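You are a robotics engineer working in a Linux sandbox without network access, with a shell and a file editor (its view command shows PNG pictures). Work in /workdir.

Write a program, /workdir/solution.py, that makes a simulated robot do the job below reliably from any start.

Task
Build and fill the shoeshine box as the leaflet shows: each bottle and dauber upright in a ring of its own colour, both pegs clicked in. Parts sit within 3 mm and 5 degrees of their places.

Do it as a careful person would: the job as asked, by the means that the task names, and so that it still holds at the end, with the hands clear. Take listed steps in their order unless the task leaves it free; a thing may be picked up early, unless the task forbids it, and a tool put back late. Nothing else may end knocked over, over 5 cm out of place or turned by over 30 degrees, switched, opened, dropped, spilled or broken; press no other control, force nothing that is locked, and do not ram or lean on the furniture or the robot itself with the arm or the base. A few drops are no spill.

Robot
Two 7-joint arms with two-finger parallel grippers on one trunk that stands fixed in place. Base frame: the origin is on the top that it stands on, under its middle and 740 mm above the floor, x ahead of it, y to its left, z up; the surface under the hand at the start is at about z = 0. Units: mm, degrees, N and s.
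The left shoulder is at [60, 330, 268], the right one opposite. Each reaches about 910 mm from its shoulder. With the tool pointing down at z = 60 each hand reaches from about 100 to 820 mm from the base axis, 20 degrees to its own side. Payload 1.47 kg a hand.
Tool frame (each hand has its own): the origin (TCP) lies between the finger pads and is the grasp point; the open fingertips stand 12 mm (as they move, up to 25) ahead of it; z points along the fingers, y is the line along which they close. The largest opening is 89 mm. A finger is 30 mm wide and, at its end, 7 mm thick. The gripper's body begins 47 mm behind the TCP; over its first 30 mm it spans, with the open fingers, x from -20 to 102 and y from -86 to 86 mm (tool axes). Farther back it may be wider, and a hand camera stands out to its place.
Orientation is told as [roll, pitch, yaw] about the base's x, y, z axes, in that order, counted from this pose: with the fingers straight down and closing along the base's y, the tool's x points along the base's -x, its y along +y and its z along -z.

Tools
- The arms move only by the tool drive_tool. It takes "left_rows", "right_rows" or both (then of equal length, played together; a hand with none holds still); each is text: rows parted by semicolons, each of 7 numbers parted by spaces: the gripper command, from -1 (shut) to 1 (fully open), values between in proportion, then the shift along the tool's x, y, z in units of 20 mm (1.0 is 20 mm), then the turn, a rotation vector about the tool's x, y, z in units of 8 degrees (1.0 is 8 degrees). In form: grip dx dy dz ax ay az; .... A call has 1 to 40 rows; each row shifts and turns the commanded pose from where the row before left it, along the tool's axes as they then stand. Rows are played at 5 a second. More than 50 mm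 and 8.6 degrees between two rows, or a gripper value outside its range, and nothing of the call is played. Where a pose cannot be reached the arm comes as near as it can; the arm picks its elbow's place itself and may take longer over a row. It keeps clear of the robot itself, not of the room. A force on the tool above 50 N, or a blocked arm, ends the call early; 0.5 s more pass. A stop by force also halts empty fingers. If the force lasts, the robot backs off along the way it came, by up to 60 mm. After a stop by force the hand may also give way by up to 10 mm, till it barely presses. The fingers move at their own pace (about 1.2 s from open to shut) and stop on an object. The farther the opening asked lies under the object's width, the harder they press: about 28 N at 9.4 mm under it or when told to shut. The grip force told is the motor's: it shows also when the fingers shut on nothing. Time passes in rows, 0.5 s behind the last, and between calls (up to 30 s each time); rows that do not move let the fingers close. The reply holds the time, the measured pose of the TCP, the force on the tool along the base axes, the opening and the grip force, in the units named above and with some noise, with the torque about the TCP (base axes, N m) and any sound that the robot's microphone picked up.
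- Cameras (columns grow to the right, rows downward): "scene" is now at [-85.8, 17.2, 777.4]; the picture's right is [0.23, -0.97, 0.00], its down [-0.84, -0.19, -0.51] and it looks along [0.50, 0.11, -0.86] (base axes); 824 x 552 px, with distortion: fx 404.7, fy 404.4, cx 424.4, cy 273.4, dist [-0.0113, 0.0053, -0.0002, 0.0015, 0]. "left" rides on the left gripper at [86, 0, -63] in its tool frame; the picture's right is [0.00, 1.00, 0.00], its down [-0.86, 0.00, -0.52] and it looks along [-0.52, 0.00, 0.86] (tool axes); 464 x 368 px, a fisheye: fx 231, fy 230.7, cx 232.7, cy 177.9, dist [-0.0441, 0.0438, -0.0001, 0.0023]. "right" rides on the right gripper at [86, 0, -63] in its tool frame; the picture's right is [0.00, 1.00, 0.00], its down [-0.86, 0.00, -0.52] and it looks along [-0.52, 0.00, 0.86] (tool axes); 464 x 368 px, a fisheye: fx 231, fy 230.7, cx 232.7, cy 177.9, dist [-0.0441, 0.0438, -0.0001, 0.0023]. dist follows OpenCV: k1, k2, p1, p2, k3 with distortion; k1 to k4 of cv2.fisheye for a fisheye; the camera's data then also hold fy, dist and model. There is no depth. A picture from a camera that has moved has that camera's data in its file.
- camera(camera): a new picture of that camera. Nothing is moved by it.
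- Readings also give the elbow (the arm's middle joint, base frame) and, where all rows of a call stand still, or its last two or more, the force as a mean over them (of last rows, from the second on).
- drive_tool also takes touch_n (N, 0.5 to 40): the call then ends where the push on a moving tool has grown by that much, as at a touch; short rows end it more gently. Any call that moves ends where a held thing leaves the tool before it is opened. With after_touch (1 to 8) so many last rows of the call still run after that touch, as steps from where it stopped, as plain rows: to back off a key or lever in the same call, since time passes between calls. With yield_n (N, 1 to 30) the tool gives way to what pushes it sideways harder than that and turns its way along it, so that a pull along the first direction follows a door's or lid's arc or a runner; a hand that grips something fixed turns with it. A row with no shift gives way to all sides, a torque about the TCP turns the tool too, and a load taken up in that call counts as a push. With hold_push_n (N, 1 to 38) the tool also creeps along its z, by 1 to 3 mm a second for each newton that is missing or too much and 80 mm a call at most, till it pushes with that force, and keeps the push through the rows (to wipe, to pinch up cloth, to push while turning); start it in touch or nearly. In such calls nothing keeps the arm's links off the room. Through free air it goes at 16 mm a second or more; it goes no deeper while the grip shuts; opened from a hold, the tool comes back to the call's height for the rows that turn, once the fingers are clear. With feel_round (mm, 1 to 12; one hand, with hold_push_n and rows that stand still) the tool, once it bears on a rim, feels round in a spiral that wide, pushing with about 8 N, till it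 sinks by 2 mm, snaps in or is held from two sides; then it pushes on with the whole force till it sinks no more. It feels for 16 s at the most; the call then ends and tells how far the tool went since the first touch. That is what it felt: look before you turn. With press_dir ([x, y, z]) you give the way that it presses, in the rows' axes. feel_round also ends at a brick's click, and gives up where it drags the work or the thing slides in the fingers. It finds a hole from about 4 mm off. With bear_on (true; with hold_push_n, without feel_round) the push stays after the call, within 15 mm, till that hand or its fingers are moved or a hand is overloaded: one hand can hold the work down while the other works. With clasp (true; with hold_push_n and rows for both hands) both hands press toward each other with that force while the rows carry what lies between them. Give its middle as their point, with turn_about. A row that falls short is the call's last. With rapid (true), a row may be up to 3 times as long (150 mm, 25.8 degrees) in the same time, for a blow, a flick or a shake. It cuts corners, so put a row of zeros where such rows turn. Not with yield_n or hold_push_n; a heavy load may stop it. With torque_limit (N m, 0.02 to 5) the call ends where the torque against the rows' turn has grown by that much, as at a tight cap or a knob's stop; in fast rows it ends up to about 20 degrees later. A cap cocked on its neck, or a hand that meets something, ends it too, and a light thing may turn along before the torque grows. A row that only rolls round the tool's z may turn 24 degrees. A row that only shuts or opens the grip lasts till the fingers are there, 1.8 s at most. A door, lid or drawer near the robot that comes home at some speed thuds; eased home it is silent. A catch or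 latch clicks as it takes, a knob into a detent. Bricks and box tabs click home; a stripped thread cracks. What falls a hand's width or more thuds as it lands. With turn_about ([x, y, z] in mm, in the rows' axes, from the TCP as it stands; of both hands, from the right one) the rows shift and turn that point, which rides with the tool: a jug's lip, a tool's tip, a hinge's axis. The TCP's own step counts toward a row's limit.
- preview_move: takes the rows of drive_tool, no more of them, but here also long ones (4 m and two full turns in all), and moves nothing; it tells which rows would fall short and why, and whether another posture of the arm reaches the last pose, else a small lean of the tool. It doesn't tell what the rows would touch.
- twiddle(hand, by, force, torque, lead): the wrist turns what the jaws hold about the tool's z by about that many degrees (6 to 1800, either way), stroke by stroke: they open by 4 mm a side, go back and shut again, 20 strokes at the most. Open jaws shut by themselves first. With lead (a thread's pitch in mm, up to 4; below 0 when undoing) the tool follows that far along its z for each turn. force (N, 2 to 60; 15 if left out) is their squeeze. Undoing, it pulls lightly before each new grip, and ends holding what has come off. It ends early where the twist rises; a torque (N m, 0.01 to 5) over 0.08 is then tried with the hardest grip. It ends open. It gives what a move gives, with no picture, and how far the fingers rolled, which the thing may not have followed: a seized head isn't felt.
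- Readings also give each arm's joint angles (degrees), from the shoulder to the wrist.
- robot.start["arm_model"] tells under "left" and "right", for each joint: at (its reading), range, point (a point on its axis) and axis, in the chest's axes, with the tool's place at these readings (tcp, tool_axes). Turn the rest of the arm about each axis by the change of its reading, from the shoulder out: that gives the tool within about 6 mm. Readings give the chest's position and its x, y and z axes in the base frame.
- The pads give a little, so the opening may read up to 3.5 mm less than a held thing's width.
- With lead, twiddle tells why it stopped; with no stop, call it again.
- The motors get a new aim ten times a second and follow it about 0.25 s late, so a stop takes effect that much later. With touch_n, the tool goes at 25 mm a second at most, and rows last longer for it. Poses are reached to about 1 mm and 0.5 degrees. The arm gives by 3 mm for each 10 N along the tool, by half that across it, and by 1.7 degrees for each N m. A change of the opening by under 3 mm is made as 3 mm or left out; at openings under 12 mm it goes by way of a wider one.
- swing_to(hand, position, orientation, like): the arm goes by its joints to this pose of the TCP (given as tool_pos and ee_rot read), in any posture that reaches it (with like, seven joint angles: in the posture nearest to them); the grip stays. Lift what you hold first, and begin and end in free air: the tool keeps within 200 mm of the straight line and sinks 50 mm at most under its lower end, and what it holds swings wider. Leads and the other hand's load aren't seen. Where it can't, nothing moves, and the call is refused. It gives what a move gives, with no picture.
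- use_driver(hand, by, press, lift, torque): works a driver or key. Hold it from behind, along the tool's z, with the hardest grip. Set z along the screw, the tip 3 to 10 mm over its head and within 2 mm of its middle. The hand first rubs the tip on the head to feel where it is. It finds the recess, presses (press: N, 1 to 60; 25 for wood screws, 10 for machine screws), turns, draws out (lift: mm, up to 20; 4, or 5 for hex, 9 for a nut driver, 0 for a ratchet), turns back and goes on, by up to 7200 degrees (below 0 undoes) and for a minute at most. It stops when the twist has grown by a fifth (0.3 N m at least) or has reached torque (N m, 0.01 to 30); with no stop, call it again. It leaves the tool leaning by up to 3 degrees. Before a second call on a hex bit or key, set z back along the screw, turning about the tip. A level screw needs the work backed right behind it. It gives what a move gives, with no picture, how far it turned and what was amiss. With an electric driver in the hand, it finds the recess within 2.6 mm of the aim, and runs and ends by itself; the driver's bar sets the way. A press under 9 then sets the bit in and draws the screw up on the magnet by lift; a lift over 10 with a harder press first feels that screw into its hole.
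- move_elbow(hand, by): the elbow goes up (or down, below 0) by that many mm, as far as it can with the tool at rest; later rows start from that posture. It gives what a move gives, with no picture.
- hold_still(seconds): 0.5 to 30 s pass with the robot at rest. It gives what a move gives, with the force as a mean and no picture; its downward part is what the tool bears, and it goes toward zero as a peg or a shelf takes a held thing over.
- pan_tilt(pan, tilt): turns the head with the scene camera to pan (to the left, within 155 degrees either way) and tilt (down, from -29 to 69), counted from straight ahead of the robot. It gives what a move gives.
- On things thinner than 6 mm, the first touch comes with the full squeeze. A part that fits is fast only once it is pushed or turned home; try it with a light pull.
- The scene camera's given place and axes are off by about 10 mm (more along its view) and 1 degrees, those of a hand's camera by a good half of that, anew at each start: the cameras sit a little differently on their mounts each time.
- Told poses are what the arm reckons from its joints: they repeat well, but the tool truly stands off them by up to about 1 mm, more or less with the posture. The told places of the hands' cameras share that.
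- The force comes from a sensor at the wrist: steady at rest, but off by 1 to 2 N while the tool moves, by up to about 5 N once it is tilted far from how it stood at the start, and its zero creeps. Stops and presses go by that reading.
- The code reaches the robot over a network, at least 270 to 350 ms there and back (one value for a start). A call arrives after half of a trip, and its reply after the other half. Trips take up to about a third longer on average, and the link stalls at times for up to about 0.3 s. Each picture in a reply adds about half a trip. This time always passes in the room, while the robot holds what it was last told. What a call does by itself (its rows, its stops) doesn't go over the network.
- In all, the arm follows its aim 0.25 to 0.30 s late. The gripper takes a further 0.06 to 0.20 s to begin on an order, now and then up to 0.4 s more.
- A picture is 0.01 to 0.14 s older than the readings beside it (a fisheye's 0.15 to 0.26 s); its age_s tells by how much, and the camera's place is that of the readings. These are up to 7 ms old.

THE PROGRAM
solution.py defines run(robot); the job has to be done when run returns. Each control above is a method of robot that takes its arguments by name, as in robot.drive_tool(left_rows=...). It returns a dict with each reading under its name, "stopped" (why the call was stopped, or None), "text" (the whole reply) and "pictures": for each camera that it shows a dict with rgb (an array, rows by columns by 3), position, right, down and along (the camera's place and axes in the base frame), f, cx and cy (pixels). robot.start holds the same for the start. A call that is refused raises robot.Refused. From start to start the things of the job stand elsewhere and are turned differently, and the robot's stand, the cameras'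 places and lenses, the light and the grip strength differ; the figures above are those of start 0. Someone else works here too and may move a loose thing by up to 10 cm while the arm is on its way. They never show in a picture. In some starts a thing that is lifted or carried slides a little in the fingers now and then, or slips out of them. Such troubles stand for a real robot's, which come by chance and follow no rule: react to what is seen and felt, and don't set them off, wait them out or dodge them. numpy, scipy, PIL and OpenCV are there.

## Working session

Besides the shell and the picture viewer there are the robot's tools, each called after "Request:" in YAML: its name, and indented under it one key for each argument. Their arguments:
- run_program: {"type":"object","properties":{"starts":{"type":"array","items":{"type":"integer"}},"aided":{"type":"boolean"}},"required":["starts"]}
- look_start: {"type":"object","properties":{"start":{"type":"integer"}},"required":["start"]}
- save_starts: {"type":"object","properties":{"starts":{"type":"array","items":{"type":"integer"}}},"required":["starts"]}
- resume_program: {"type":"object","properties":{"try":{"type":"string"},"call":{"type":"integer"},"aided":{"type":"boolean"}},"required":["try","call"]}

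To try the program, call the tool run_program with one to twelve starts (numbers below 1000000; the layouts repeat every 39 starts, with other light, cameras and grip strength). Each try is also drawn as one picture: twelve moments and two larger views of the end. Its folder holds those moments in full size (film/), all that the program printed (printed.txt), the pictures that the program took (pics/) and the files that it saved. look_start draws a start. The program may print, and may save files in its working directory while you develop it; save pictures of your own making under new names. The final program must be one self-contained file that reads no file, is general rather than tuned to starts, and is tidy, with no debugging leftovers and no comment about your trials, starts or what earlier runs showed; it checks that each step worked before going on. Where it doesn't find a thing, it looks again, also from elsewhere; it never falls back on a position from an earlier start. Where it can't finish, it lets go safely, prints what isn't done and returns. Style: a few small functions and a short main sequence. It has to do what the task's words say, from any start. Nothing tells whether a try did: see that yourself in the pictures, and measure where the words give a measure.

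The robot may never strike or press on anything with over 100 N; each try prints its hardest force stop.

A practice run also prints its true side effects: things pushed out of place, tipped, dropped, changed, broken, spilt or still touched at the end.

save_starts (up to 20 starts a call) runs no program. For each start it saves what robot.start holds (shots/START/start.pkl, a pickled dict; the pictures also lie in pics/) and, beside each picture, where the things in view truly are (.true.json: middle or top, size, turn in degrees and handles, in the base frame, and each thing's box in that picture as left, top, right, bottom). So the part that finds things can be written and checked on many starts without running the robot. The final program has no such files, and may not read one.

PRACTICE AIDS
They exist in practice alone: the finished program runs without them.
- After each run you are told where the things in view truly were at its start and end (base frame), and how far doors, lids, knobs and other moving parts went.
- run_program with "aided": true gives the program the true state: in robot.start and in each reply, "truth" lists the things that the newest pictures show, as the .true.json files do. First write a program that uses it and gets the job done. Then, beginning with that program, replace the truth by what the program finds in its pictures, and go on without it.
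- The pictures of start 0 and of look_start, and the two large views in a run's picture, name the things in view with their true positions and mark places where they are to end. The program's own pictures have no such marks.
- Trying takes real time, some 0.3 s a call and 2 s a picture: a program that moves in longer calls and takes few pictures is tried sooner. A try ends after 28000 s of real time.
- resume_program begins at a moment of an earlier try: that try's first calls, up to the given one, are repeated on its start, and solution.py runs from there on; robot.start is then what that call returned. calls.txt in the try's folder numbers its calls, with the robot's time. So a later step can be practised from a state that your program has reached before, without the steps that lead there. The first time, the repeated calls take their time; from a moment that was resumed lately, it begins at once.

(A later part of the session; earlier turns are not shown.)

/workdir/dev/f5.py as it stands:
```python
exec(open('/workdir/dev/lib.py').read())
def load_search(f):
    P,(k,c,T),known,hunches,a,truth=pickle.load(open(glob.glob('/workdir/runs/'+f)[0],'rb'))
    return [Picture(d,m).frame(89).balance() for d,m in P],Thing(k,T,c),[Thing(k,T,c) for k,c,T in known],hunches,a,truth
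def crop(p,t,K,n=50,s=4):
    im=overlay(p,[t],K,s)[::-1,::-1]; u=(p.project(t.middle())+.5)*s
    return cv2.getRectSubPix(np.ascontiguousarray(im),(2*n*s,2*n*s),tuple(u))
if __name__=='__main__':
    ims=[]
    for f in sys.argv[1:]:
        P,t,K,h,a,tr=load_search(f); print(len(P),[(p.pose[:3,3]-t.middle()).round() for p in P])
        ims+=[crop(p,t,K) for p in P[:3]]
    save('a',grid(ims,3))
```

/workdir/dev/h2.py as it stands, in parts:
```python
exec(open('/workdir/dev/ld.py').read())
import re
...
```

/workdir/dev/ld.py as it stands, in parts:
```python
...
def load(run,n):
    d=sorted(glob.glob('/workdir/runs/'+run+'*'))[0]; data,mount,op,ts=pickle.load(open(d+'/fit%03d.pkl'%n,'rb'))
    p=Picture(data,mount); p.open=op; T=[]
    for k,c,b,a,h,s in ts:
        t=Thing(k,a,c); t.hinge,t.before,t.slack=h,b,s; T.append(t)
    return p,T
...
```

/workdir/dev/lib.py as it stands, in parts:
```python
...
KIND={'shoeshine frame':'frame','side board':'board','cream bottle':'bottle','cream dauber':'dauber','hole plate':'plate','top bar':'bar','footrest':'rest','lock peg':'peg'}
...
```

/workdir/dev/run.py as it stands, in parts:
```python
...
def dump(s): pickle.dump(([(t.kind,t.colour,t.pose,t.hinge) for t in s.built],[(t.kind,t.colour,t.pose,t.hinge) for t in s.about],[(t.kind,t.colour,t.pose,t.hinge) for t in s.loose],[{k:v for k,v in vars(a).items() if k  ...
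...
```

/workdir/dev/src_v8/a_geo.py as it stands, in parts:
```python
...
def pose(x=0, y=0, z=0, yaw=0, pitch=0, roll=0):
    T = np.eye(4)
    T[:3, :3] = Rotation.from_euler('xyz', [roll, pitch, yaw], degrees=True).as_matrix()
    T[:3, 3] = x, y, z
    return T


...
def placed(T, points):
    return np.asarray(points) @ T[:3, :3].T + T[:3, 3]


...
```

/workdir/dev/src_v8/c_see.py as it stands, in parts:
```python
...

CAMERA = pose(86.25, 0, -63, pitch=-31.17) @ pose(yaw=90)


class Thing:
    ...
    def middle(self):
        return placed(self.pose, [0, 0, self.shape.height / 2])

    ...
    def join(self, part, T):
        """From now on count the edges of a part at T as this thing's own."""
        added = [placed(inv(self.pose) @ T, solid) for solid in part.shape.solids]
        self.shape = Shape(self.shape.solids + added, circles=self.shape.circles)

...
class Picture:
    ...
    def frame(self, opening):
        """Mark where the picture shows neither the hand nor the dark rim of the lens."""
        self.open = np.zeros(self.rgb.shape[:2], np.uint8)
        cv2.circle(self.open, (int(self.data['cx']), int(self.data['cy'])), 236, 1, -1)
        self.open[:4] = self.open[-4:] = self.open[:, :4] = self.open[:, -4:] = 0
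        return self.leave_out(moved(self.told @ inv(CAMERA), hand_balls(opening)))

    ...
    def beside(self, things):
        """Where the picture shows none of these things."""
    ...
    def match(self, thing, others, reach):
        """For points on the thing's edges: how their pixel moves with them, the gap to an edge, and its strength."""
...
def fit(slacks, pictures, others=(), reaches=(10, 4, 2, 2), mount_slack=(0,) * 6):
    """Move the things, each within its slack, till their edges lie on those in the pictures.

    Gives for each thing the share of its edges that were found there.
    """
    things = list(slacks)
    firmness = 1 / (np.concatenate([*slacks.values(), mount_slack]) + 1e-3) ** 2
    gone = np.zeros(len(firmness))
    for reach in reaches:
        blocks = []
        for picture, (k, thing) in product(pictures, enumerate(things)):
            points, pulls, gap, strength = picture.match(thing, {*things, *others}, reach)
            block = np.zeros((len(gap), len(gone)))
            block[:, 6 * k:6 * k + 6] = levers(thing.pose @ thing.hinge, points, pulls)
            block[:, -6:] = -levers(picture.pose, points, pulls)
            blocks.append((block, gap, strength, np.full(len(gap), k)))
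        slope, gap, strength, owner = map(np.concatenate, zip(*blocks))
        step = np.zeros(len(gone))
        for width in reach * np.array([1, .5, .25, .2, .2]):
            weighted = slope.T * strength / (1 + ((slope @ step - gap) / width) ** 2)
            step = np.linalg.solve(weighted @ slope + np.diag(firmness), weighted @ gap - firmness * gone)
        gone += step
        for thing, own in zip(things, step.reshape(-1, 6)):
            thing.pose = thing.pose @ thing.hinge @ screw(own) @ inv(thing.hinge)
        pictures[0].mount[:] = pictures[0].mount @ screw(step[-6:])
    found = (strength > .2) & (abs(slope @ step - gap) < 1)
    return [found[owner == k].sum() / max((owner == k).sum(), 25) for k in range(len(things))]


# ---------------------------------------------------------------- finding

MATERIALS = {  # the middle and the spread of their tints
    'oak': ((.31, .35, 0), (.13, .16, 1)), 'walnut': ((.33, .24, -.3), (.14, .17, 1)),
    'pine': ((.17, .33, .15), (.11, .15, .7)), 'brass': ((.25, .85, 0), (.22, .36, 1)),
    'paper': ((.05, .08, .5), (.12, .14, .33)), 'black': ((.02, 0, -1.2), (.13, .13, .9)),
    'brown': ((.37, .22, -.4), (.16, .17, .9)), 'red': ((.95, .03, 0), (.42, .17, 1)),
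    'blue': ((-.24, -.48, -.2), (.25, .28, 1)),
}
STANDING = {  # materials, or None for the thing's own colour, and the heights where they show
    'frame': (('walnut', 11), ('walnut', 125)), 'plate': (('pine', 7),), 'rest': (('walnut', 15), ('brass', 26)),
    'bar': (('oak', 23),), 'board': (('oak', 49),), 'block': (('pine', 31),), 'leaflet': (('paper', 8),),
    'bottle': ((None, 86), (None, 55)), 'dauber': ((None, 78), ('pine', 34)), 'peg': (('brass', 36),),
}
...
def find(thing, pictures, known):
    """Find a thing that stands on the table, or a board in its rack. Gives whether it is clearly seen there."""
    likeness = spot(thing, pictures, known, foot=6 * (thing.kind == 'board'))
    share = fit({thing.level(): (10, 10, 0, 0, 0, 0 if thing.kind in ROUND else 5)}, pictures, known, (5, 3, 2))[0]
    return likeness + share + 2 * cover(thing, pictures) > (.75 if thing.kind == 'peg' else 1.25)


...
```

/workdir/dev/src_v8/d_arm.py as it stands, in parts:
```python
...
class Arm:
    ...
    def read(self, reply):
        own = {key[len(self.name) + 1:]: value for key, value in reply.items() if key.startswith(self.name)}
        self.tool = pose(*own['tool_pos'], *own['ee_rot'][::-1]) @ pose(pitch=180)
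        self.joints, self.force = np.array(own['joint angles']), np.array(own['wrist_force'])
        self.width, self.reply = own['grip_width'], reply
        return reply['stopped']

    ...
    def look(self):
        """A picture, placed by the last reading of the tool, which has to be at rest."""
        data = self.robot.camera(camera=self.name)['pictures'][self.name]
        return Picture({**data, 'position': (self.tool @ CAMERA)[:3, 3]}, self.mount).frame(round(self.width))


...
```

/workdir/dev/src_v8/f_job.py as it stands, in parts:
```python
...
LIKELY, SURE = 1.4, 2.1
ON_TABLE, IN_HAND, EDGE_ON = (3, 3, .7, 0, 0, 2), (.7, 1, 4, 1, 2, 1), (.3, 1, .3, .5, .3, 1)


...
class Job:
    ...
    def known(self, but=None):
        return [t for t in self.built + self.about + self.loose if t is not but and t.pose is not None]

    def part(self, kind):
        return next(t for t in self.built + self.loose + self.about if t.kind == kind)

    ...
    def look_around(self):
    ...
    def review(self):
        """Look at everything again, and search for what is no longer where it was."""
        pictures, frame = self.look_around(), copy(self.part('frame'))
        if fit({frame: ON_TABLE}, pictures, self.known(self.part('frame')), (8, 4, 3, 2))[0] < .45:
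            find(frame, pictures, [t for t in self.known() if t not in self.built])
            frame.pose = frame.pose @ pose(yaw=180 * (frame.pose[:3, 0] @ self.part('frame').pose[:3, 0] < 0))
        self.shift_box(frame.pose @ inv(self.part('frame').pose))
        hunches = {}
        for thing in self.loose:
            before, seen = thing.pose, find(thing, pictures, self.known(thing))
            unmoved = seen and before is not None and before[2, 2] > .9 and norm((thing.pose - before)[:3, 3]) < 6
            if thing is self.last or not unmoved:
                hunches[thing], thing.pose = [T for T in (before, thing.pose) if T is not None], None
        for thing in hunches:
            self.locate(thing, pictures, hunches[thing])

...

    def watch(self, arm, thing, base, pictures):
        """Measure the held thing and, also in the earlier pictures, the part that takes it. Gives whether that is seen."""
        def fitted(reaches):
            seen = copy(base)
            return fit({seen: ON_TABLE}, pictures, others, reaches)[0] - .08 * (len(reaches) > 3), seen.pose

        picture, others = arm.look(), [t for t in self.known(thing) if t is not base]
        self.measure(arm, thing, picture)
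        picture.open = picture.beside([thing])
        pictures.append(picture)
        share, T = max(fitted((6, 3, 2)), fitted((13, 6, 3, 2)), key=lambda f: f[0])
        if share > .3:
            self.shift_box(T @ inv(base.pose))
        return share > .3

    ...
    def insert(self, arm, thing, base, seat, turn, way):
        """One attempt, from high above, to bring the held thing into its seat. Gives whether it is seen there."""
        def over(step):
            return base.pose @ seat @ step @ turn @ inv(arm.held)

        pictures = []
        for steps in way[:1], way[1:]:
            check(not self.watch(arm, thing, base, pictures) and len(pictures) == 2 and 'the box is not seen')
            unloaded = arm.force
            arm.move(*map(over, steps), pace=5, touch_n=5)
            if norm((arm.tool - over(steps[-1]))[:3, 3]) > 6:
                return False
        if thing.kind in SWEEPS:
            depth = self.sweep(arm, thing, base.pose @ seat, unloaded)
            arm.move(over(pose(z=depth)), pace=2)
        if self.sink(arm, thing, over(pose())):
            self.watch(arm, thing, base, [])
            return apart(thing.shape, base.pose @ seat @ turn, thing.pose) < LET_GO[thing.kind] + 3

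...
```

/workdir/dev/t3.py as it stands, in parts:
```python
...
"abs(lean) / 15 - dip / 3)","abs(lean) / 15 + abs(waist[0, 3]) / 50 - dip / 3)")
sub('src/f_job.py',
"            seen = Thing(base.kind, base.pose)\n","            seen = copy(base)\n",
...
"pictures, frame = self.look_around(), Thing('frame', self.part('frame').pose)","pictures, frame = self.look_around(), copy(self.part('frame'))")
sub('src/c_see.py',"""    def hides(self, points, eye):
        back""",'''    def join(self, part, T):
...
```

View /workdir/v/a.png

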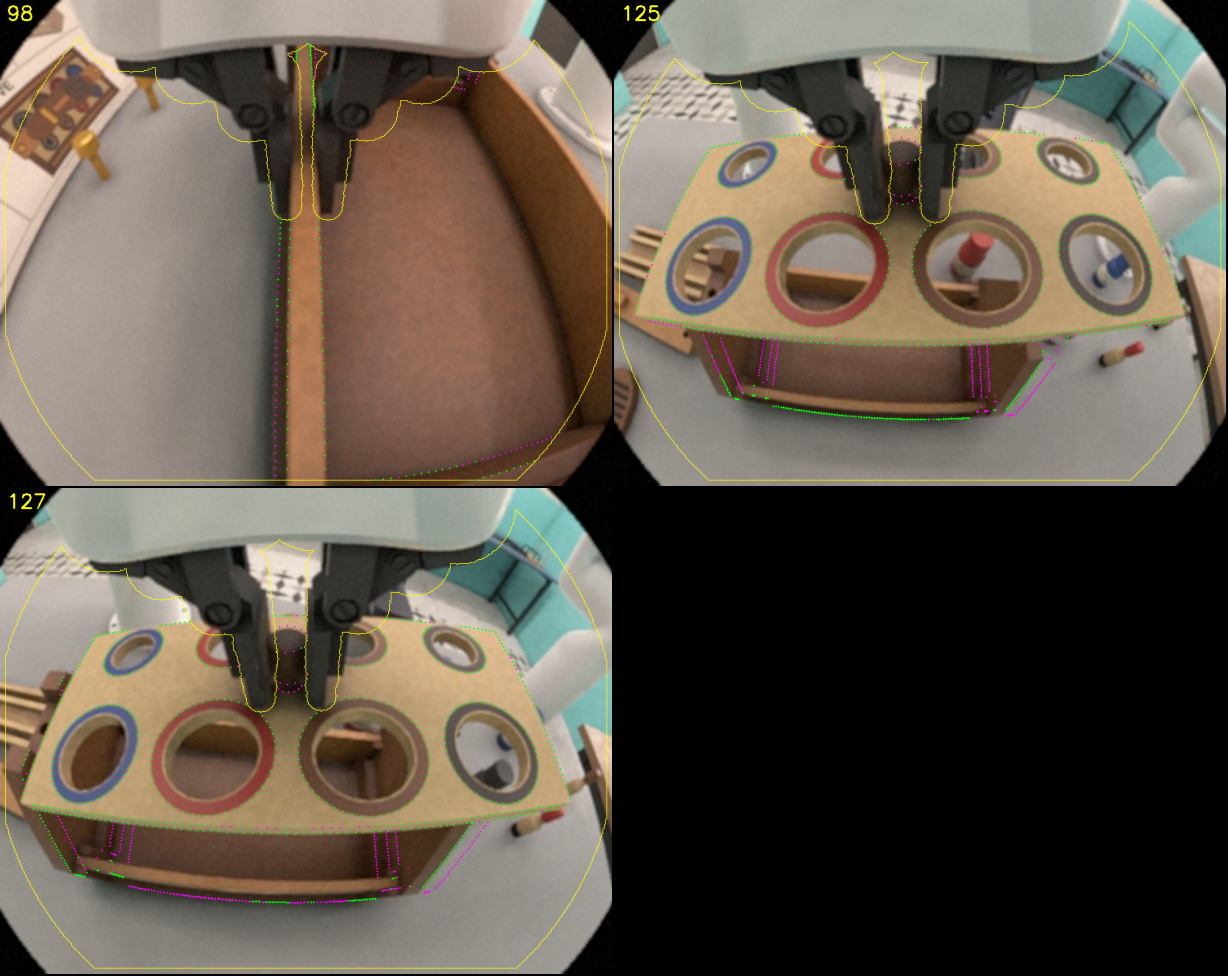

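```bash
cd /workdir; cat dev/ld.py; cat dev/f9.py | head -40; grep -h 'fit[12] \(frame\|plate\|bar\)' runs/0{36,37,38,39,40}_start*/log.txt | grep err | wc -l; ls -d runs/03[5-9]_* runs/04[0-2]_* | tr '\n' ' '
```

```text
exec(open('/workdir/dev/lib.py').read())
def load(run,n):
    d=sorted(glob.glob('/workdir/runs/'+run+'*'))[0]; data,mount,op,ts=pickle.load(open(d+'/fit%03d.pkl'%n,'rb'))
    p=Picture(data,mount); p.open=op; T=[]
    for k,c,b,a,h,s in ts:
        t=Thing(k,a,c); t.hinge,t.before,t.slack=h,b,s; T.append(t)
    return p,T
def on_plane(p,uv,z):
    X=np.r_[p.pose[:2,3],z]
    for _ in range(30):
        u=p.project(X); J=(p.project(X+np.eye(3)[:2])-u).T; d=np.linalg.solve(J,uv-u); X[:2]+=d*min(1,40/norm(d))
    return X
exec(open('/workdir/dev/f5.py').read().split("if __name__")[0])
from multiprocessing import Pool
def one(f):
    P,t,K,h,a,truth=load_search(f[14:]); old=t.middle()
    S=search(t,P,K,h,*a)
    c=[o for o in truth if KIND.get(o['name'])==t.kind]; o=min(c,key=lambda o:norm(o['centre']-t.middle()))
    return '%s n%d S%.2f e%s tilt%.0f/%.0f old e%.0f'%(f[14:].replace('_start','/').replace('search','')[:-4],len(P),S,(t.middle()-o['centre']).round(),np.degrees(np.arccos(t.pose[2,2])),o['tilt'],min(norm(o['centre']-old) for o in c))
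if __name__=='__main__':
    for r in Pool(2).imap(one,[f for a in sys.argv[1:] for f in sorted(glob.glob('/workdir/runs/'+a))]): print(r,flush=True)
2391
runs/035_start120 runs/035_start123 runs/035_start126 runs/035_start129 runs/035_start132 runs/035_start135 runs/035_start140 runs/035_start143 runs/035_start146 runs/035_start152 runs/037_start146 runs/038_start123 runs/038_start129 runs/038_start146 runs/038_start158 runs/038_start161 runs/038_start164 runs/038_start167 runs/038_start170 runs/039_start195 runs/039_start198 runs/039_start202 runs/039_start207 runs/039_start210 runs/039_start211 runs/039_start216 runs/039_start220 runs/039_start224 runs/039_start227 runs/039_start229 runs/039_start231 runs/040_start235 runs/040_start236 runs/040_start239 runs/040_start240 runs/040_start242 runs/040_start244 runs/040_start247 runs/040_start250 runs/040_start253 runs/040_start257 runs/040_start260 runs/040_start264 runs/041_start265 runs/041_start266 runs/041_start267 runs/041_start268 runs/041_start269 runs/041_start270 runs/041_start271 runs/041_start272 runs/041_start273 runs/041_start274 runs/041_start275 runs/041_start276 runs/042_start266 runs/042_start270 runs/042_start274 runs/042_start277 runs/042_start278 runs/042_start279 runs/042_start280 runs/042_start281 runs/042_start282 runs/042_start283 runs/042_start284 runs/042_start285 grep: runs/036_start*/log.txt: No such file or directory
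```

```bash
cd /workdir; cat > dev/e1.py <<'E'
import re,glob,numpy as np,collections
rows=[]
for f in sorted(glob.glob('/workdir/runs/0[34]*_start*/log.txt')):
    if f[14:17]<'035': continue
    L=open(f).read().split('\n'); calls=collections.OrderedDict(); ins=set(); put=None; kind={}
    for l in L:
        m=re.match(r'(\d+) put \w+ (?:\w+ )?(\w+)$',l)
        if m: put=m[2]
        m=re.match(r'(\d+) insert (\w+)',l)
        if m: ins.add(int(m[1]))
        m=re.match(r'\s+(\d+) fit([12]) (\w+ )?(\w+) \[(.*?)\] q([\d.]+)(?: err\[(.*?)\] (\S+))?',l)
        if m: calls.setdefault(int(m[1]),[]).append((m[4],int(m[2]),np.array(m[5].split(),float),float(m[6]),m[7] and np.array(m[7].split(),float),put))
    for n,c in calls.items():
        if len(c)>=3 and c[-1][0]==c[-2][0]!=c[0][0]:
            a,b=c[-2],c[-1]; ch=b if b[3]-.08>a[3] else a
            if ch[4] is not None and a[4] is not None and b[4] is not None: rows.append((f[14:-8],n,c[0][0],'end' if n in ins else 'w%d'%a[1],ch is b,a[3],b[3],np.hypot(*a[4][:2]),np.hypot(*b[4][:2]),np.hypot(*ch[4][:2]),np.hypot(*ch[2][:2])))
G=collections.defaultdict(list)
for r in rows: G[r[2],r[3]].append(r)
for k,v in sorted(G.items()):
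    e=np.array([r[9] for r in v]); q=np.array([max(r[5],r[6]) for r in v]); print(k,len(v),'err med %.1f p95 %.1f max %.1f'%(np.median(e),np.quantile(e,.95),e.max()),'q med %.2f p5 %.2f'%(np.median(q),np.quantile(q,.05)),'wide chosen',sum(r[4] for r in v))
for r in rows:
    if r[9]>3.2 or r[4]: print(r[:5],' '.join('%.2f'%x for x in r[5:]))
E
python3 dev/e1.py
```

```text
('bar', 'end') 34 err med 0.9 p95 1.7 max 2.5 q med 0.92 p5 0.68 wide chosen 0
('bar', 'w1') 34 err med 0.6 p95 1.3 max 3.0 q med 0.90 p5 0.78 wide chosen 0
('bar', 'w2') 34 err med 0.7 p95 1.4 max 2.1 q med 0.92 p5 0.82 wide chosen 0
('board', 'end') 121 err med 1.2 p95 3.3 max 8.2 q med 0.67 p5 0.42 wide chosen 4
('board', 'w1') 133 err med 0.8 p95 1.9 max 2.7 q med 0.78 p5 0.60 wide chosen 1
('board', 'w2') 133 err med 0.8 p95 1.9 max 2.6 q med 0.75 p5 0.57 wide chosen 0
('bottle', 'end') 152 err med 1.0 p95 2.3 max 3.0 q med 0.96 p5 0.86 wide chosen 0
('bottle', 'w1') 152 err med 0.9 p95 2.0 max 3.1 q med 1.00 p5 0.96 wide chosen 0
('bottle', 'w2') 152 err med 0.9 p95 2.1 max 3.1 q med 0.98 p5 0.91 wide chosen 0
('dauber', 'end') 150 err med 1.0 p95 2.6 max 3.8 q med 0.93 p5 0.74 wide chosen 0
('dauber', 'w1') 160 err med 1.0 p95 2.5 max 4.5 q med 0.98 p5 0.87 wide chosen 0
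('dauber', 'w2') 160 err med 0.9 p95 2.2 max 4.0 q med 0.97 p5 0.88 wide chosen 0
('peg', 'end') 62 err med 1.1 p95 2.3 max 3.7 q med 0.81 p5 0.72 wide chosen 0
('peg', 'w1') 62 err med 0.9 p95 2.2 max 4.2 q med 0.89 p5 0.79 wide chosen 0
('peg', 'w2') 62 err med 1.0 p95 2.3 max 4.1 q med 0.88 p5 0.78 wide chosen 0
('plate', 'end') 38 err med 1.1 p95 2.6 max 2.9 q med 0.79 p5 0.59 wide chosen 0
('plate', 'w1') 60 err med 1.1 p95 14.3 max 14.5 q med 0.75 p5 0.49 wide chosen 0
('plate', 'w2') 57 err med 1.0 p95 14.3 max 14.5 q med 0.74 p5 0.48 wide chosen 0
('rest', 'end') 29 err med 1.2 p95 2.3 max 2.4 q med 0.72 p5 0.14 wide chosen 0
('rest', 'w1') 32 err med 0.8 p95 2.0 max 2.2 q med 0.93 p5 0.00 wide chosen 0
('rest', 'w2') 32 err med 1.0 p95 2.1 max 2.3 q med 0.84 p5 0.66 wide chosen 0
('035_start123', 125, 'board', 'end', True) 0.65 0.78 3.20 1.70 1.70 3.14
('035_start126', 191, 'board', 'end', True) 0.52 0.61 4.43 1.42 1.42 2.43
('035_start132', 171, 'board', 'w1', True) 0.49 0.59 1.04 0.81 0.81 7.03
('035_start132', 270, 'board', 'end', False) 0.49 0.50 3.34 3.34 3.34 0.36
('038_start129', 585, 'board', 'end', False) 0.29 0.32 3.83 3.83 3.83 0.80
('039_start207', 180, 'board', 'end', False) 0.48 0.41 4.49 4.88 4.49 2.73
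('039_start207', 597, 'peg', 'end', False) 0.84 0.84 3.69 3.69 3.69 0.73
('039_start229', 374, 'peg', 'w1', False) 0.70 0.70 4.22 4.22 4.22 4.30
('039_start229', 376, 'peg', 'w2', False) 0.56 0.56 4.12 4.12 4.12 0.10
('040_start257', 69, 'board', 'end', False) 0.65 0.65 3.64 3.68 3.64 4.00
('040_start257', 672, 'dauber', 'w1', False) 0.96 0.96 4.53 4.53 4.53 5.97
('040_start257', 674, 'dauber', 'w2', False) 0.85 0.85 3.97 3.97 3.97 0.57
('040_start257', 687, 'dauber', 'end', False) 0.28 0.28 3.34 3.34 3.34 0.14
('040_start257', 695, 'dauber', 'w1', False) 0.97 0.97 3.82 3.82 3.82 0.80
('040_start257', 703, 'dauber', 'end', False) 0.44 0.28 3.39 2.55 3.39 1.43
('041_start265', 202, 'board', 'end', False) 0.41 0.39 3.41 3.18 3.41 0.41
('041_start273', 753, 'dauber', 'end', False) 0.85 0.85 3.77 3.77 3.77 0.82
('041_start273', 776, 'dauber', 'end', False) 0.89 0.89 3.55 3.55 3.55 1.71
('042_start277', 327, 'board', 'end', True) 0.41 0.50 0.72 4.52 4.52 1.88
('044_start317', 98, 'board', 'end', True) 0.51 0.66 0.89 8.18 8.18 6.60
('044_start317', 125, 'plate', 'w1', False) 0.65 0.65 13.61 13.61 13.61 7.70
('044_start317', 127, 'plate', 'w2', False) 0.56 0.56 14.12 14.12 14.12 0.51
('044_start317', 136, 'plate', 'w1', False) 0.51 0.51 14.21 14.11 14.21 0.32
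('044_start317', 138, 'plate', 'w2', False) 0.51 0.51 14.21 14.21 14.21 0.10
('044_start317', 147, 'plate', 'w1', False) 0.52 0.52 13.51 13.51 13.51 0.70
('044_start317', 149, 'plate', 'w2', False) 0.49 0.53 14.02 14.12 14.02 0.54
('044_start317', 235, 'plate', 'w1', False) 0.46 0.46 14.21 14.21 14.21 0.92
('044_start317', 237, 'plate', 'w2', False) 0.48 0.48 14.11 14.11 14.11 0.00
('044_start317', 246, 'plate', 'w1', False) 0.54 0.54 13.91 13.91 13.91 0.32
('044_start317', 248, 'plate', 'w2', False) 0.48 0.48 14.12 14.12 14.12 0.22
('044_start317', 257, 'plate', 'w1', False) 0.54 0.54 14.03 14.03 14.03 0.20
('044_start317', 259, 'plate', 'w2', False) 0.51 0.51 14.13 14.13 14.13 0.10
('044_start317', 345, 'plate', 'w1', False) 0.56 0.56 14.22 14.22 14.22 0.94
('044_start317', 347, 'plate', 'w2', False) 0.57 0.57 14.22 14.22 14.22 0.00
('044_start317', 356, 'plate', 'w1', False) 0.57 0.57 14.22 14.22 14.22 0.00
('044_start317', 358, 'plate', 'w2', False) 0.58 0.58 14.53 14.53 14.53 0.32
('044_start317', 367, 'plate', 'w1', False) 0.56 0.56 13.91 13.91 13.91 0.67
('044_start317', 369, 'plate', 'w2', False) 0.59 0.59 14.01 14.01 14.01 0.14
('044_start317', 455, 'plate', 'w1', False) 0.49 0.49 14.51 14.51 14.51 0.72
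('044_start317', 457, 'plate', 'w2', False) 0.45 0.46 14.21 14.21 14.21 0.32
('044_start317', 466, 'plate', 'w1', False) 0.48 0.48 14.12 14.12 14.12 0.22
('044_start317', 468, 'plate', 'w2', False) 0.48 0.48 14.43 14.43 14.43 0.32
('044_start317', 477, 'plate', 'w1', False) 0.51 0.51 14.24 14.24 14.24 0.28
('044_start317', 479, 'plate', 'w2', False) 0.47 0.47 14.04 14.04 14.04 0.10
('044_start317', 565, 'plate', 'w1', False) 0.57 0.57 14.53 14.43 14.53 0.42
('044_start317', 567, 'plate', 'w2', False) 0.54 0.54 14.32 14.32 14.32 0.28
('044_start317', 576, 'plate', 'w1', False) 0.57 0.57 14.12 14.12 14.12 0.22
('044_start317', 578, 'plate', 'w2', False) 0.54 0.54 14.43 14.43 14.43 0.20
('044_start317', 587, 'plate', 'w1', False) 0.57 0.57 14.32 14.22 14.32 0.10
('044_start317', 589, 'plate', 'w2', False) 0.52 0.52 14.32 14.32 14.32 0.00
('044_start317', 675, 'plate', 'w1', False) 0.58 0.58 14.31 14.31 14.31 1.06
('044_start317', 677, 'plate', 'w2', False) 0.52 0.52 14.21 14.21 14.21 0.14
('044_start317', 686, 'plate', 'w1', False) 0.57 0.57 13.91 13.91 13.91 0.30
('044_start317', 688, 'plate', 'w2', False) 0.54 0.54 14.32 14.32 14.32 0.45
('044_start317', 697, 'plate', 'w1', False) 0.53 0.54 14.01 13.91 14.01 0.36
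('044_start317', 699, 'plate', 'w2', False) 0.49 0.49 14.22 14.22 14.22 0.36
```

```bash
cd /workdir; cat > dev/e2.py <<'E'
exec(open('/workdir/dev/ld.py').read())
exec(open('/workdir/dev/e1.py').read().split('G=coll')[0].replace("np.hypot(*ch[2][:2])))","np.hypot(*ch[2][:2]),c[-1][0],b[4]))"))
from multiprocessing import Pool
def setup(run,n,held,basek):
    p,T=load(run,n); h=[t for t in T if t.kind==held and t.slack is not None]
    if not h: h=[min([t for t in T if t.kind==held],key=lambda t:norm(t.middle()-p.pose[:3,3]))]
    bs=[t for t in T if t.kind==basek and t.slack is not None]
    p.open=p.beside(h[:1]); others=[t for t in T if t.slack is None and t.kind!=basek and t is not h[0]]
    others=[t for t in others if norm(t.middle()-h[0].middle())>1]
    for t in others+bs:
        if t.kind=='frame':
            for b in others:
                if b.kind=='board' and abs(abs(placed(inv(t.before),b.middle())[1])-68)<3 and abs(b.pose[2,3]-12)<4: t.pose,keep=t.before,t.pose; t.join(b,b.pose); t.pose=keep
    return p,bs,others
def one(r):
    run,n,held,ph=r[:4]; basek,err=r[11:]
    p,bs,others=setup(run,n,held,basek); P=[p]
    if ph=='w2':
        try: P=[setup(run,n-2,held,basek)[0],p]
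        except FileNotFoundError: return None
    base=bs[0]; truth=np.mean([b.middle() for b in bs],0)-err if norm(bs[0].middle()-bs[1].middle())<.5 else None
    if truth is None:
        b=min(bs,key=lambda b:abs(norm((b.pose-b.before)[:2,3])-0)) if not r[4] else max(bs,key=lambda b:norm((b.pose-b.before)[:2,3]))
        truth=max(bs,key=lambda b:norm((b.pose-b.before)[:2,3])).middle()-err
    out=[]
    for shift,reach in (0,(6,3,2)),(0,(13,6,3,2)),(14,(6,3,2)),(-14,(6,3,2)):
        s=copy(base); s.pose=base.before@pose(shift); q=fit({s:ON_TABLE},P,others,reach)[0]; out.append((q,norm((s.middle()-truth)[:2])))
    s.pose=base.before
    return r[:4],out,norm((s.middle()-truth)[:2])
if __name__=='__main__':
    R=[r for r in rows if r[2] in('board','plate','bar') or r[0]>'039' and r[0]<'040']
    res=[x for x in Pool(2).imap(one,R) if x]; pickle.dump(res,open('/workdir/dev/e2.pkl','wb')); print(len(res))
E
time python3 dev/e2.py; cat > dev/e3.py <<'E'
import pickle,numpy as np,collections
res=pickle.load(open('/workdir/dev/e2.pkl','rb')); G=collections.defaultdict(list)
for k,o,e0 in res:
    o=np.array(o); q=o[:,0]-[0,.08,.08,.08]; G[k[2],k[3]].append((e0,o[0,1],o[q[:2].argmax(),1],o[q.argmax(),1],min(o[0,0]-o[j,0] if o[j,1]>6 and o[0,1]<6 else 1 for j in(1,2,3))))
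    if o[q.argmax(),1]>4 or q.argmax()>1: print(k,'e0 %.1f'%e0,' | '.join('q%.2f e%.1f'%tuple(x) for x in o))
for k,v in sorted(G.items()):
    v=np.array(v); print(k,len(v),'p95',np.quantile(v[:,:4],.95,axis=0).round(1),'max',v[:,:4].max(0).round(1),'margins',np.sort(v[:,4])[:5].round(2))
E
python3 dev/e3.py
```

```text
Still running in the background as job /tmp/bash_jobs.1000/bf203fa39c59 (pid 13827).
```

```bash
cat /tmp/bash_jobs.1000/bf203fa39c59/stdout /tmp/bash_jobs.1000/bf203fa39c59/stderr | cut -c1-170
```

```text
1040
('035_start126', 191, 'board', 'end') e0 5.4 q0.52 e1.4 | q0.61 e6.9 | q0.61 e15.4 | q0.38 e7.4
('035_start132', 171, 'board', 'w1') e0 7.7 q0.22 e7.5 | q0.25 e5.6 | q0.24 e7.0 | q0.24 e12.9
('038_start129', 585, 'board', 'end') e0 3.1 q0.56 e3.6 | q0.20 e3.9 | q0.66 e13.6 | q0.44 e11.2
('039_start207', 180, 'board', 'end') e0 7.2 q0.48 e4.4 | q0.41 e4.9 | q0.23 e11.1 | q0.39 e13.9
('039_start229', 374, 'peg', 'w1') e0 1.1 q0.70 e4.2 | q0.70 e4.2 | q0.54 e17.3 | q0.54 e13.7
('039_start229', 376, 'peg', 'w2') e0 4.2 q0.56 e4.1 | q0.56 e4.1 | q0.44 e17.6 | q0.40 e14.6
('041_start265', 202, 'board', 'end') e0 3.2 q0.41 e3.2 | q0.39 e3.0 | q0.15 e10.7 | q0.54 e16.3
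('042_start277', 327, 'board', 'end') e0 7.1 q0.41 e4.5 | q0.50 e9.0 | q0.32 e17.6 | q0.22 e11.9
('044_start317', 98, 'board', 'end') e0 1.7 q0.51 e0.9 | q0.70 e8.4 | q0.41 e15.2 | q0.34 e10.8
('044_start317', 125, 'plate', 'w1') e0 8.3 q0.65 e13.6 | q0.65 e13.6 | q0.58 e24.0 | q0.78 e2.0
('044_start317', 127, 'plate', 'w2') e0 13.6 q0.56 e14.1 | q0.56 e14.1 | q0.46 e28.6 | q0.69 e1.8
('044_start317', 136, 'plate', 'w1') e0 14.0 q0.51 e14.1 | q0.51 e14.1 | q0.46 e27.1 | q0.63 e2.5
('044_start317', 138, 'plate', 'w2') e0 14.2 q0.51 e14.2 | q0.51 e14.2 | q0.44 e27.7 | q0.65 e2.1
('044_start317', 147, 'plate', 'w1') e0 14.2 q0.52 e13.5 | q0.52 e13.5 | q0.44 e27.1 | q0.68 e2.7
('044_start317', 149, 'plate', 'w2') e0 13.6 q0.49 e14.1 | q0.53 e14.2 | q0.43 e27.8 | q0.66 e1.9
('044_start317', 235, 'plate', 'w1') e0 14.9 q0.46 e14.2 | q0.46 e14.2 | q0.39 e28.1 | q0.64 e2.5
('044_start317', 237, 'plate', 'w2') e0 14.1 q0.48 e14.1 | q0.48 e14.1 | q0.39 e28.2 | q0.64 e2.1
('044_start317', 246, 'plate', 'w1') e0 14.2 q0.54 e13.9 | q0.54 e13.9 | q0.50 e27.7 | q0.72 e2.0
('044_start317', 248, 'plate', 'w2') e0 13.9 q0.48 e14.1 | q0.48 e14.1 | q0.41 e27.9 | q0.64 e1.8
('044_start317', 257, 'plate', 'w1') e0 14.1 q0.54 e14.0 | q0.54 e14.0 | q0.52 e28.2 | q0.68 e1.7
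('044_start317', 259, 'plate', 'w2') e0 14.0 q0.51 e14.1 | q0.51 e14.1 | q0.44 e27.9 | q0.66 e1.7
('044_start317', 345, 'plate', 'w1') e0 15.0 q0.56 e14.2 | q0.56 e14.2 | q0.47 e26.5 | q0.72 e1.8
('044_start317', 347, 'plate', 'w2') e0 14.3 q0.57 e14.2 | q0.57 e14.2 | q0.50 e26.7 | q0.73 e1.8
('044_start317', 356, 'plate', 'w1') e0 14.2 q0.57 e14.2 | q0.57 e14.2 | q0.49 e26.5 | q0.73 e2.1
('044_start317', 358, 'plate', 'w2') e0 14.3 q0.58 e14.5 | q0.58 e14.5 | q0.49 e27.0 | q0.73 e1.6
('044_start317', 367, 'plate', 'w1') e0 14.5 q0.56 e13.9 | q0.56 e13.9 | q0.49 e26.9 | q0.67 e2.1
('044_start317', 369, 'plate', 'w2') e0 13.9 q0.59 e14.0 | q0.59 e14.0 | q0.51 e28.0 | q0.73 e2.0
('044_start317', 455, 'plate', 'w1') e0 14.9 q0.49 e14.5 | q0.49 e14.5 | q0.41 e27.7 | q0.67 e2.3
('044_start317', 457, 'plate', 'w2') e0 14.5 q0.45 e14.2 | q0.46 e14.2 | q0.37 e28.1 | q0.62 e2.0
('044_start317', 466, 'plate', 'w1') e0 14.2 q0.48 e14.1 | q0.48 e14.1 | q0.45 e27.5 | q0.66 e1.7
('044_start317', 468, 'plate', 'w2') e0 14.1 q0.48 e14.4 | q0.48 e14.4 | q0.41 e28.1 | q0.63 e1.5
('044_start317', 477, 'plate', 'w1') e0 14.4 q0.51 e14.2 | q0.51 e14.2 | q0.44 e26.4 | q0.69 e1.7
('044_start317', 479, 'plate', 'w2') e0 14.2 q0.47 e14.0 | q0.47 e14.0 | q0.40 e26.6 | q0.65 e1.8
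('044_start317', 565, 'plate', 'w1') e0 14.8 q0.57 e14.5 | q0.57 e14.4 | q0.50 e29.7 | q0.75 e1.7
('044_start317', 567, 'plate', 'w2') e0 14.5 q0.54 e14.3 | q0.54 e14.3 | q0.47 e29.0 | q0.70 e1.7
('044_start317', 576, 'plate', 'w1') e0 14.3 q0.57 e14.1 | q0.57 e14.1 | q0.50 e28.4 | q0.75 e1.8
('044_start317', 578, 'plate', 'w2') e0 14.2 q0.54 e14.4 | q0.54 e14.4 | q0.46 e28.3 | q0.69 e1.6
('044_start317', 587, 'plate', 'w1') e0 14.3 q0.57 e14.2 | q0.57 e14.2 | q0.49 e28.5 | q0.75 e1.7
('044_start317', 589, 'plate', 'w2') e0 14.3 q0.52 e14.3 | q0.52 e14.3 | q0.44 e29.5 | q0.69 e1.7
('044_start317', 675, 'plate', 'w1') e0 15.1 q0.58 e14.3 | q0.58 e14.3 | q0.50 e29.2 | q0.74 e2.5
('044_start317', 677, 'plate', 'w2') e0 14.3 q0.52 e14.2 | q0.52 e14.2 | q0.44 e28.7 | q0.66 e2.0
('044_start317', 686, 'plate', 'w1') e0 14.2 q0.57 e13.9 | q0.57 e13.9 | q0.49 e29.5 | q0.75 e2.1
('044_start317', 688, 'plate', 'w2') e0 13.9 q0.54 e14.3 | q0.54 e14.3 | q0.46 e29.1 | q0.67 e1.8
('044_start317', 697, 'plate', 'w1') e0 14.2 q0.53 e13.9 | q0.54 e13.9 | q0.47 e28.1 | q0.70 e2.7
('044_start317', 699, 'plate', 'w2') e0 13.9 q0.49 e14.2 | q0.49 e14.2 | q0.40 e29.9 | q0.63 e1.9
('bar', 'end') 34 p95 [4.4 1.7 1.7 1.7] max [4.6 2.2 2.2 2.2] margins [-0.01  0.02  0.02  0.02  0.03]
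('bar', 'w1') 34 p95 [1.8 1.3 1.3 1.3] max [4.1 1.9 1.9 1.9] margins [0.03 0.03 0.04 0.06 0.07]
('bar', 'w2') 34 p95 [1.3 1.4 1.4 1.4] max [3.  2.1 2.1 2.1] margins [0.16 0.16 0.17 0.17 0.18]
('board', 'end') 121 p95 [4.2 3.1 3.2 3.7] max [ 7.2  4.5  9.  16.3] margins [-0.19 -0.13 -0.1  -0.1  -0.09]
('board', 'w1') 133 p95 [2.4 1.9 1.9 1.9] max [7.7 7.5 7.5 7.5] margins [-0.    0.03  0.03  0.04  0.05]
('board', 'w2') 133 p95 [1.9 1.9 1.9 1.9] max [2.6 2.6 2.6 2.6] margins [0.03 0.05 0.08 0.09 0.09]
('bottle', 'end') 48 p95 [2.1 2.2 2.2 2.2] max [3.1 3.  3.  3. ] margins [0.36 0.36 0.37 0.37 0.38]
('bottle', 'w1') 48 p95 [2.2 2.  2.  2. ] max [2.6 3.  3.  3. ] margins [0.24 0.24 0.32 0.35 0.42]
('bottle', 'w2') 48 p95 [2.  2.1 2.1 2.1] max [3.1 3.  3.  3. ] margins [0.29 0.32 0.37 0.41 0.43]
('dauber', 'end') 48 p95 [2.1 2.1 2.1 2.1] max [3.  3.2 3.2 3.2] margins [0.25 0.35 0.39 0.39 0.39]
('dauber', 'w1') 48 p95 [2.2 2.2 2.2 2.2] max [3.  2.6 2.6 2.6] margins [0.31 0.37 0.43 0.43 0.45]
('dauber', 'w2') 48 p95 [2.3 2.1 2.1 2.1] max [2.6 3.  3.  3. ] margins [0.34 0.44 0.44 0.45 0.46]
('peg', 'end') 23 p95 [3.1 2.3 2.3 2.3] max [4.1 3.7 3.7 3.7] margins [0.03 0.06 0.07 0.07 0.07]
('peg', 'w1') 23 p95 [1.5 2.6 2.6 2.6] max [1.8 4.2 4.2 4.2] margins [0.12 0.12 0.12 0.13 0.13]
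('peg', 'w2') 23 p95 [2.6 3.1 3.1 3.1] max [4.2 4.1 4.1 4.1] margins [0.1  0.1  0.11 0.12 0.12]
('plate', 'end') 38 p95 [3.1 2.6 2.6 2.6] max [4.  2.9 2.9 2.9] margins [0.02 0.02 0.03 0.03 0.04]
('plate', 'w1') 60 p95 [14.9 14.2 14.2  2.5] max [15.1 14.5 14.5  2.7] margins [0.03 0.04 0.05 0.06 0.06]
('plate', 'w2') 57 p95 [14.3 14.3 14.3  2.1] max [14.5 14.5 14.5  2.7] margins [0.07 0.08 0.08 0.08 0.09]
('rest', 'end') 11 p95 [2.  2.1 2.1 2.1] max [2.1 2.2 2.2 2.2] margins [-0.04 -0.04 -0.01  0.    0.  ]
('rest', 'w1') 14 p95 [2.6 1.3 1.3 1.3] max [3.7 1.4 1.4 1.4] margins [-0.04  0.06  0.06  0.08  0.1 ]
('rest', 'w2') 14 p95 [1.3 1.7 1.7 1.7] max [1.4 2.1 2.1 2.1] margins [0.08 0.08 0.08 0.09 0.1 ]

real	13m5.828s
user	25m24.751s
sys	0m15.358s
```

```bash
cd /workdir; cat dev/sub.py; cp -r src dev/src_v8b; python3 - <<'E'
import re
def sub(f,a,b):
    s=open('src/'+f).read(); assert s.count(a)==1,(f,a,s.count(a)); open('src/'+f,'w').write(s.replace(a,b))
sub('c_see.py','''    return [found[owner == k].sum() / max((owner == k).sum(), 25) for k in range(len(things))]
''','''    return [found[owner == k].sum() / max((owner == k).sum(), 25) for k in range(len(things))]


def refit(thing, pictures, others, widely=True):
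    """Fit a standing thing near its known place. Gives the share of its edges that were found, and the pose.

    Most edges of the box look the same from a wall's thickness farther along it, so a wide fit also starts there.
    """
    results = []
    for shift, reaches in [(0, ()), (0, (13,)), (14, ()), (-14, ())] if widely else [(0, ())]:
        seen = copy(thing)
        seen.pose = thing.pose @ pose(shift)
        share = fit({seen: ON_TABLE}, pictures, others, (*reaches, 6, 3, 2))[0]
        results.append((share - .08 * bool(results), seen.pose))
    return max(results, key=lambda r: r[0])
''')
sub('c_see.py','''CAMERA = pose(86.25, 0, -63, pitch=-31.17) @ pose(yaw=90)
''','''CAMERA = pose(86.25, 0, -63, pitch=-31.17) @ pose(yaw=90)
ON_TABLE, IN_HAND, EDGE_ON = (3, 3, .7, 0, 0, 2), (.7, 1, 4, 1, 2, 1), (.3, 1, .3, .5, .3, 1)  # slacks for fits
''')
sub('f_job.py','''ON_TABLE, IN_HAND, EDGE_ON = (3, 3, .7, 0, 0, 2), (.7, 1, 4, 1, 2, 1), (.3, 1, .3, .5, .3, 1)
''','')
sub('f_job.py','''        pictures, frame = self.look_around(), copy(self.part('frame'))
        if fit({frame: ON_TABLE}, pictures, self.known(self.part('frame')), (8, 4, 3, 2))[0] < .45:
            find(''','''        pictures, frame = self.look_around(), copy(self.part('frame'))
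        share, frame.pose = refit(frame, pictures, self.known(self.part('frame')))
        if share < .45:
            find(''')
sub('f_job.py','''    def watch(self, arm, thing, base, pictures):
        """Measure the held thing and, also in the earlier pictures, the part that takes it. Gives whether that is seen."""
        def fitted(reaches):
            seen = copy(base)
            return fit({seen: ON_TABLE}, pictures, others, reaches)[0] - .08 * (len(reaches) > 3), seen.pose

        picture, others = arm.look(), [t for t in self.known(thing) if t is not base]
''','''    def watch(self, arm, thing, base, pictures, widely=True):
        """Measure the held thing and, also in the earlier pictures, the part that takes it. Gives whether that is seen."""
        picture = arm.look()
''')
sub('f_job.py','''max(fitted((6, 3, 2)), fitted((13, 6, 3, 2)), key=lambda f: f[0])''','''refit(base, pictures, [t for t in self.known(thing) if t is not base], widely)''')
sub('f_job.py','''self.watch(arm, thing, base, [])''','''self.watch(arm, thing, base, [], widely=False)''')
E
cat > dev/e4.py <<'E'
exec(open('/workdir/dev/f5.py').read().split("if __name__")[0])
from multiprocessing import Pool
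def one(f):
    P,t,K,h,a,truth=load_search(f[14:])
    if len(P)<12: return
    F=[k for k in K if k.kind=='frame'][0]; O=[k for k in K if k is not F]
    for b in O:
        if b.kind=='board' and abs(abs(placed(inv(F.pose),b.middle())[1])-68)<3 and abs(b.pose[2,3]-12)<4: F.join(b,b.pose)
    c=[o for o in truth or [] if KIND.get(o['name'])=='frame']; c=c[0]['centre'] if c else F.middle(); out=[]
    for d in (0,14):
        G=copy(F); G.pose=F.pose@pose(d); e0=norm((G.middle()-c)[:2]); q0=fit({copy(G):ON_TABLE},P,O,(8,4,3,2))[0]; t0=time.time(); q,G.pose=refit(G,P,O); out.append('e0 %.1f q0 %.2f -> q%.2f e%.1f %.0fs'%(e0,q0,q,norm((G.middle()-c)[:2]),time.time()-t0))
    return f[14:]+' n%d '%len([k for k in K if norm((k.middle()-c)[:2])<140])+' | '.join(out)
if __name__=='__main__':
    fs=[f for a in sys.argv[1:] for f in sorted(glob.glob('/workdir/runs/'+a))]; fs=[f for f in fs if os.path.getsize(f)>5e6]
    last={}
    for f in fs: last[f.split('/')[3]]=f
    for r in Pool(2).imap(one,list(last.values())): r and print(r,flush=True)
E
timeout 550 python3 dev/e4.py '044*/search*' '039*/search*' '040*/search*'
```

```text
def sub(f,*pairs):
    f='/workdir/'+f; s=open(f).read()
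    for a,b in zip(pairs[::2],pairs[1::2]):
        assert s.count(a)==1,(f,a,s.count(a)); s=s.replace(a,b)
    open(f,'w').write(s)
044_start317/search643_plate.pkl n3 e0 15.1 q0 0.53 -> q0.66 e0.7 17s | e0 29.1 q0 0.53 -> q0.47 e20.8 17s
039_start195/search527_rest.pkl n15 e0 1.0 q0 0.86 -> q0.86 e0.9 13s | e0 13.6 q0 0.68 -> q0.78 e0.9 14s
039_start202/search391_redbottle.pkl n7 e0 0.9 q0 0.80 -> q0.80 e1.0 15s | e0 13.1 q0 0.80 -> q0.72 e1.0 15s
039_start207/search749_rest.pkl n15 e0 0.7 q0 0.87 -> q0.87 e0.7 13s | e0 13.5 q0 0.64 -> q0.79 e0.7 13s
039_start210/search225_board.pkl n2 e0 0.1 q0 0.74 -> q0.74 e0.1 12s | e0 14.0 q0 0.74 -> q0.74 e0.1 13s
039_start211/search795_peg.pkl n14 e0 0.2 q0 0.89 -> q0.89 e0.2 13s | e0 14.2 q0 0.64 -> q0.81 e0.2 13s
039_start224/search168_plate.pkl n3 e0 0.9 q0 0.85 -> q0.85 e0.8 18s | e0 13.9 q0 0.85 -> q0.85 e0.8 19s
039_start227/search451_peg.pkl n14 e0 0.5 q0 0.87 -> q0.87 e0.5 13s | e0 13.6 q0 0.87 -> q0.87 e0.5 13s
039_start229/search475_rest.pkl n15 e0 0.5 q0 0.83 -> q0.83 e0.5 11s | e0 13.9 q0 0.83 -> q0.75 e0.5 11s
039_start231/search212_brownbottle.pkl n5 e0 0.3 q0 0.89 -> q0.89 e0.4 17s | e0 13.9 q0 0.61 -> q0.81 e0.4 18s
040_start235/search836_reddauber.pkl n11 e0 0.1 q0 0.85 -> q0.85 e0.1 15s | e0 14.1 q0 0.63 -> q0.77 e0.2 16s
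040_start236/search930_bluedauber.pkl n13 e0 0.3 q0 0.77 -> q0.77 e0.3 16s | e0 13.9 q0 0.55 -> q0.69 e0.2 16s
040_start239/search866_bluedauber.pkl n11 e0 0.9 q0 0.86 -> q0.86 e0.8 16s | e0 14.6 q0 0.62 -> q0.78 e0.9 17s
040_start240/search871_blackdauber.pkl n11 e0 0.1 q0 0.81 -> q0.81 e0.1 14s | e0 13.9 q0 0.82 -> q0.73 e0.1 13s
040_start242/search615_bluedauber.pkl n9 e0 0.4 q0 0.82 -> q0.82 e0.5 14s | e0 14.2 q0 0.82 -> q0.74 e0.5 15s
040_start244/search952_reddauber.pkl n11 e0 0.3 q0 0.84 -> q0.84 e0.3 16s | e0 14.0 q0 0.84 -> q0.76 e0.3 16s
040_start247/search933_bluedauber.pkl n11 e0 0.2 q0 0.93 -> q0.93 e0.4 17s | e0 13.8 q0 0.63 -> q0.85 e0.3 17s
040_start250/search923_peg.pkl n14 e0 1.2 q0 0.90 -> q0.90 e1.1 13s | e0 14.7 q0 0.90 -> q0.82 e1.1 15s
040_start253/search984_bluedauber.pkl n10 e0 1.0 q0 0.77 -> q0.77 e1.1 15s | e0 13.8 q0 0.77 -> q0.69 e1.1 16s
040_start257/search915_peg.pkl n14 e0 0.6 q0 0.88 -> q0.88 e0.6 13s | e0 14.6 q0 0.88 -> q0.80 e0.6 12s
040_start260/search789_reddauber.pkl n9 e0 0.7 q0 0.85 -> q0.85 e0.6 17s | e0 14.3 q0 0.85 -> q0.77 e0.6 17s
040_start264/search907_peg.pkl n14 e0 1.0 q0 0.83 -> q0.83 e1.1 15s | e0 13.1 q0 0.62 -> q0.75 e1.0 11s
```

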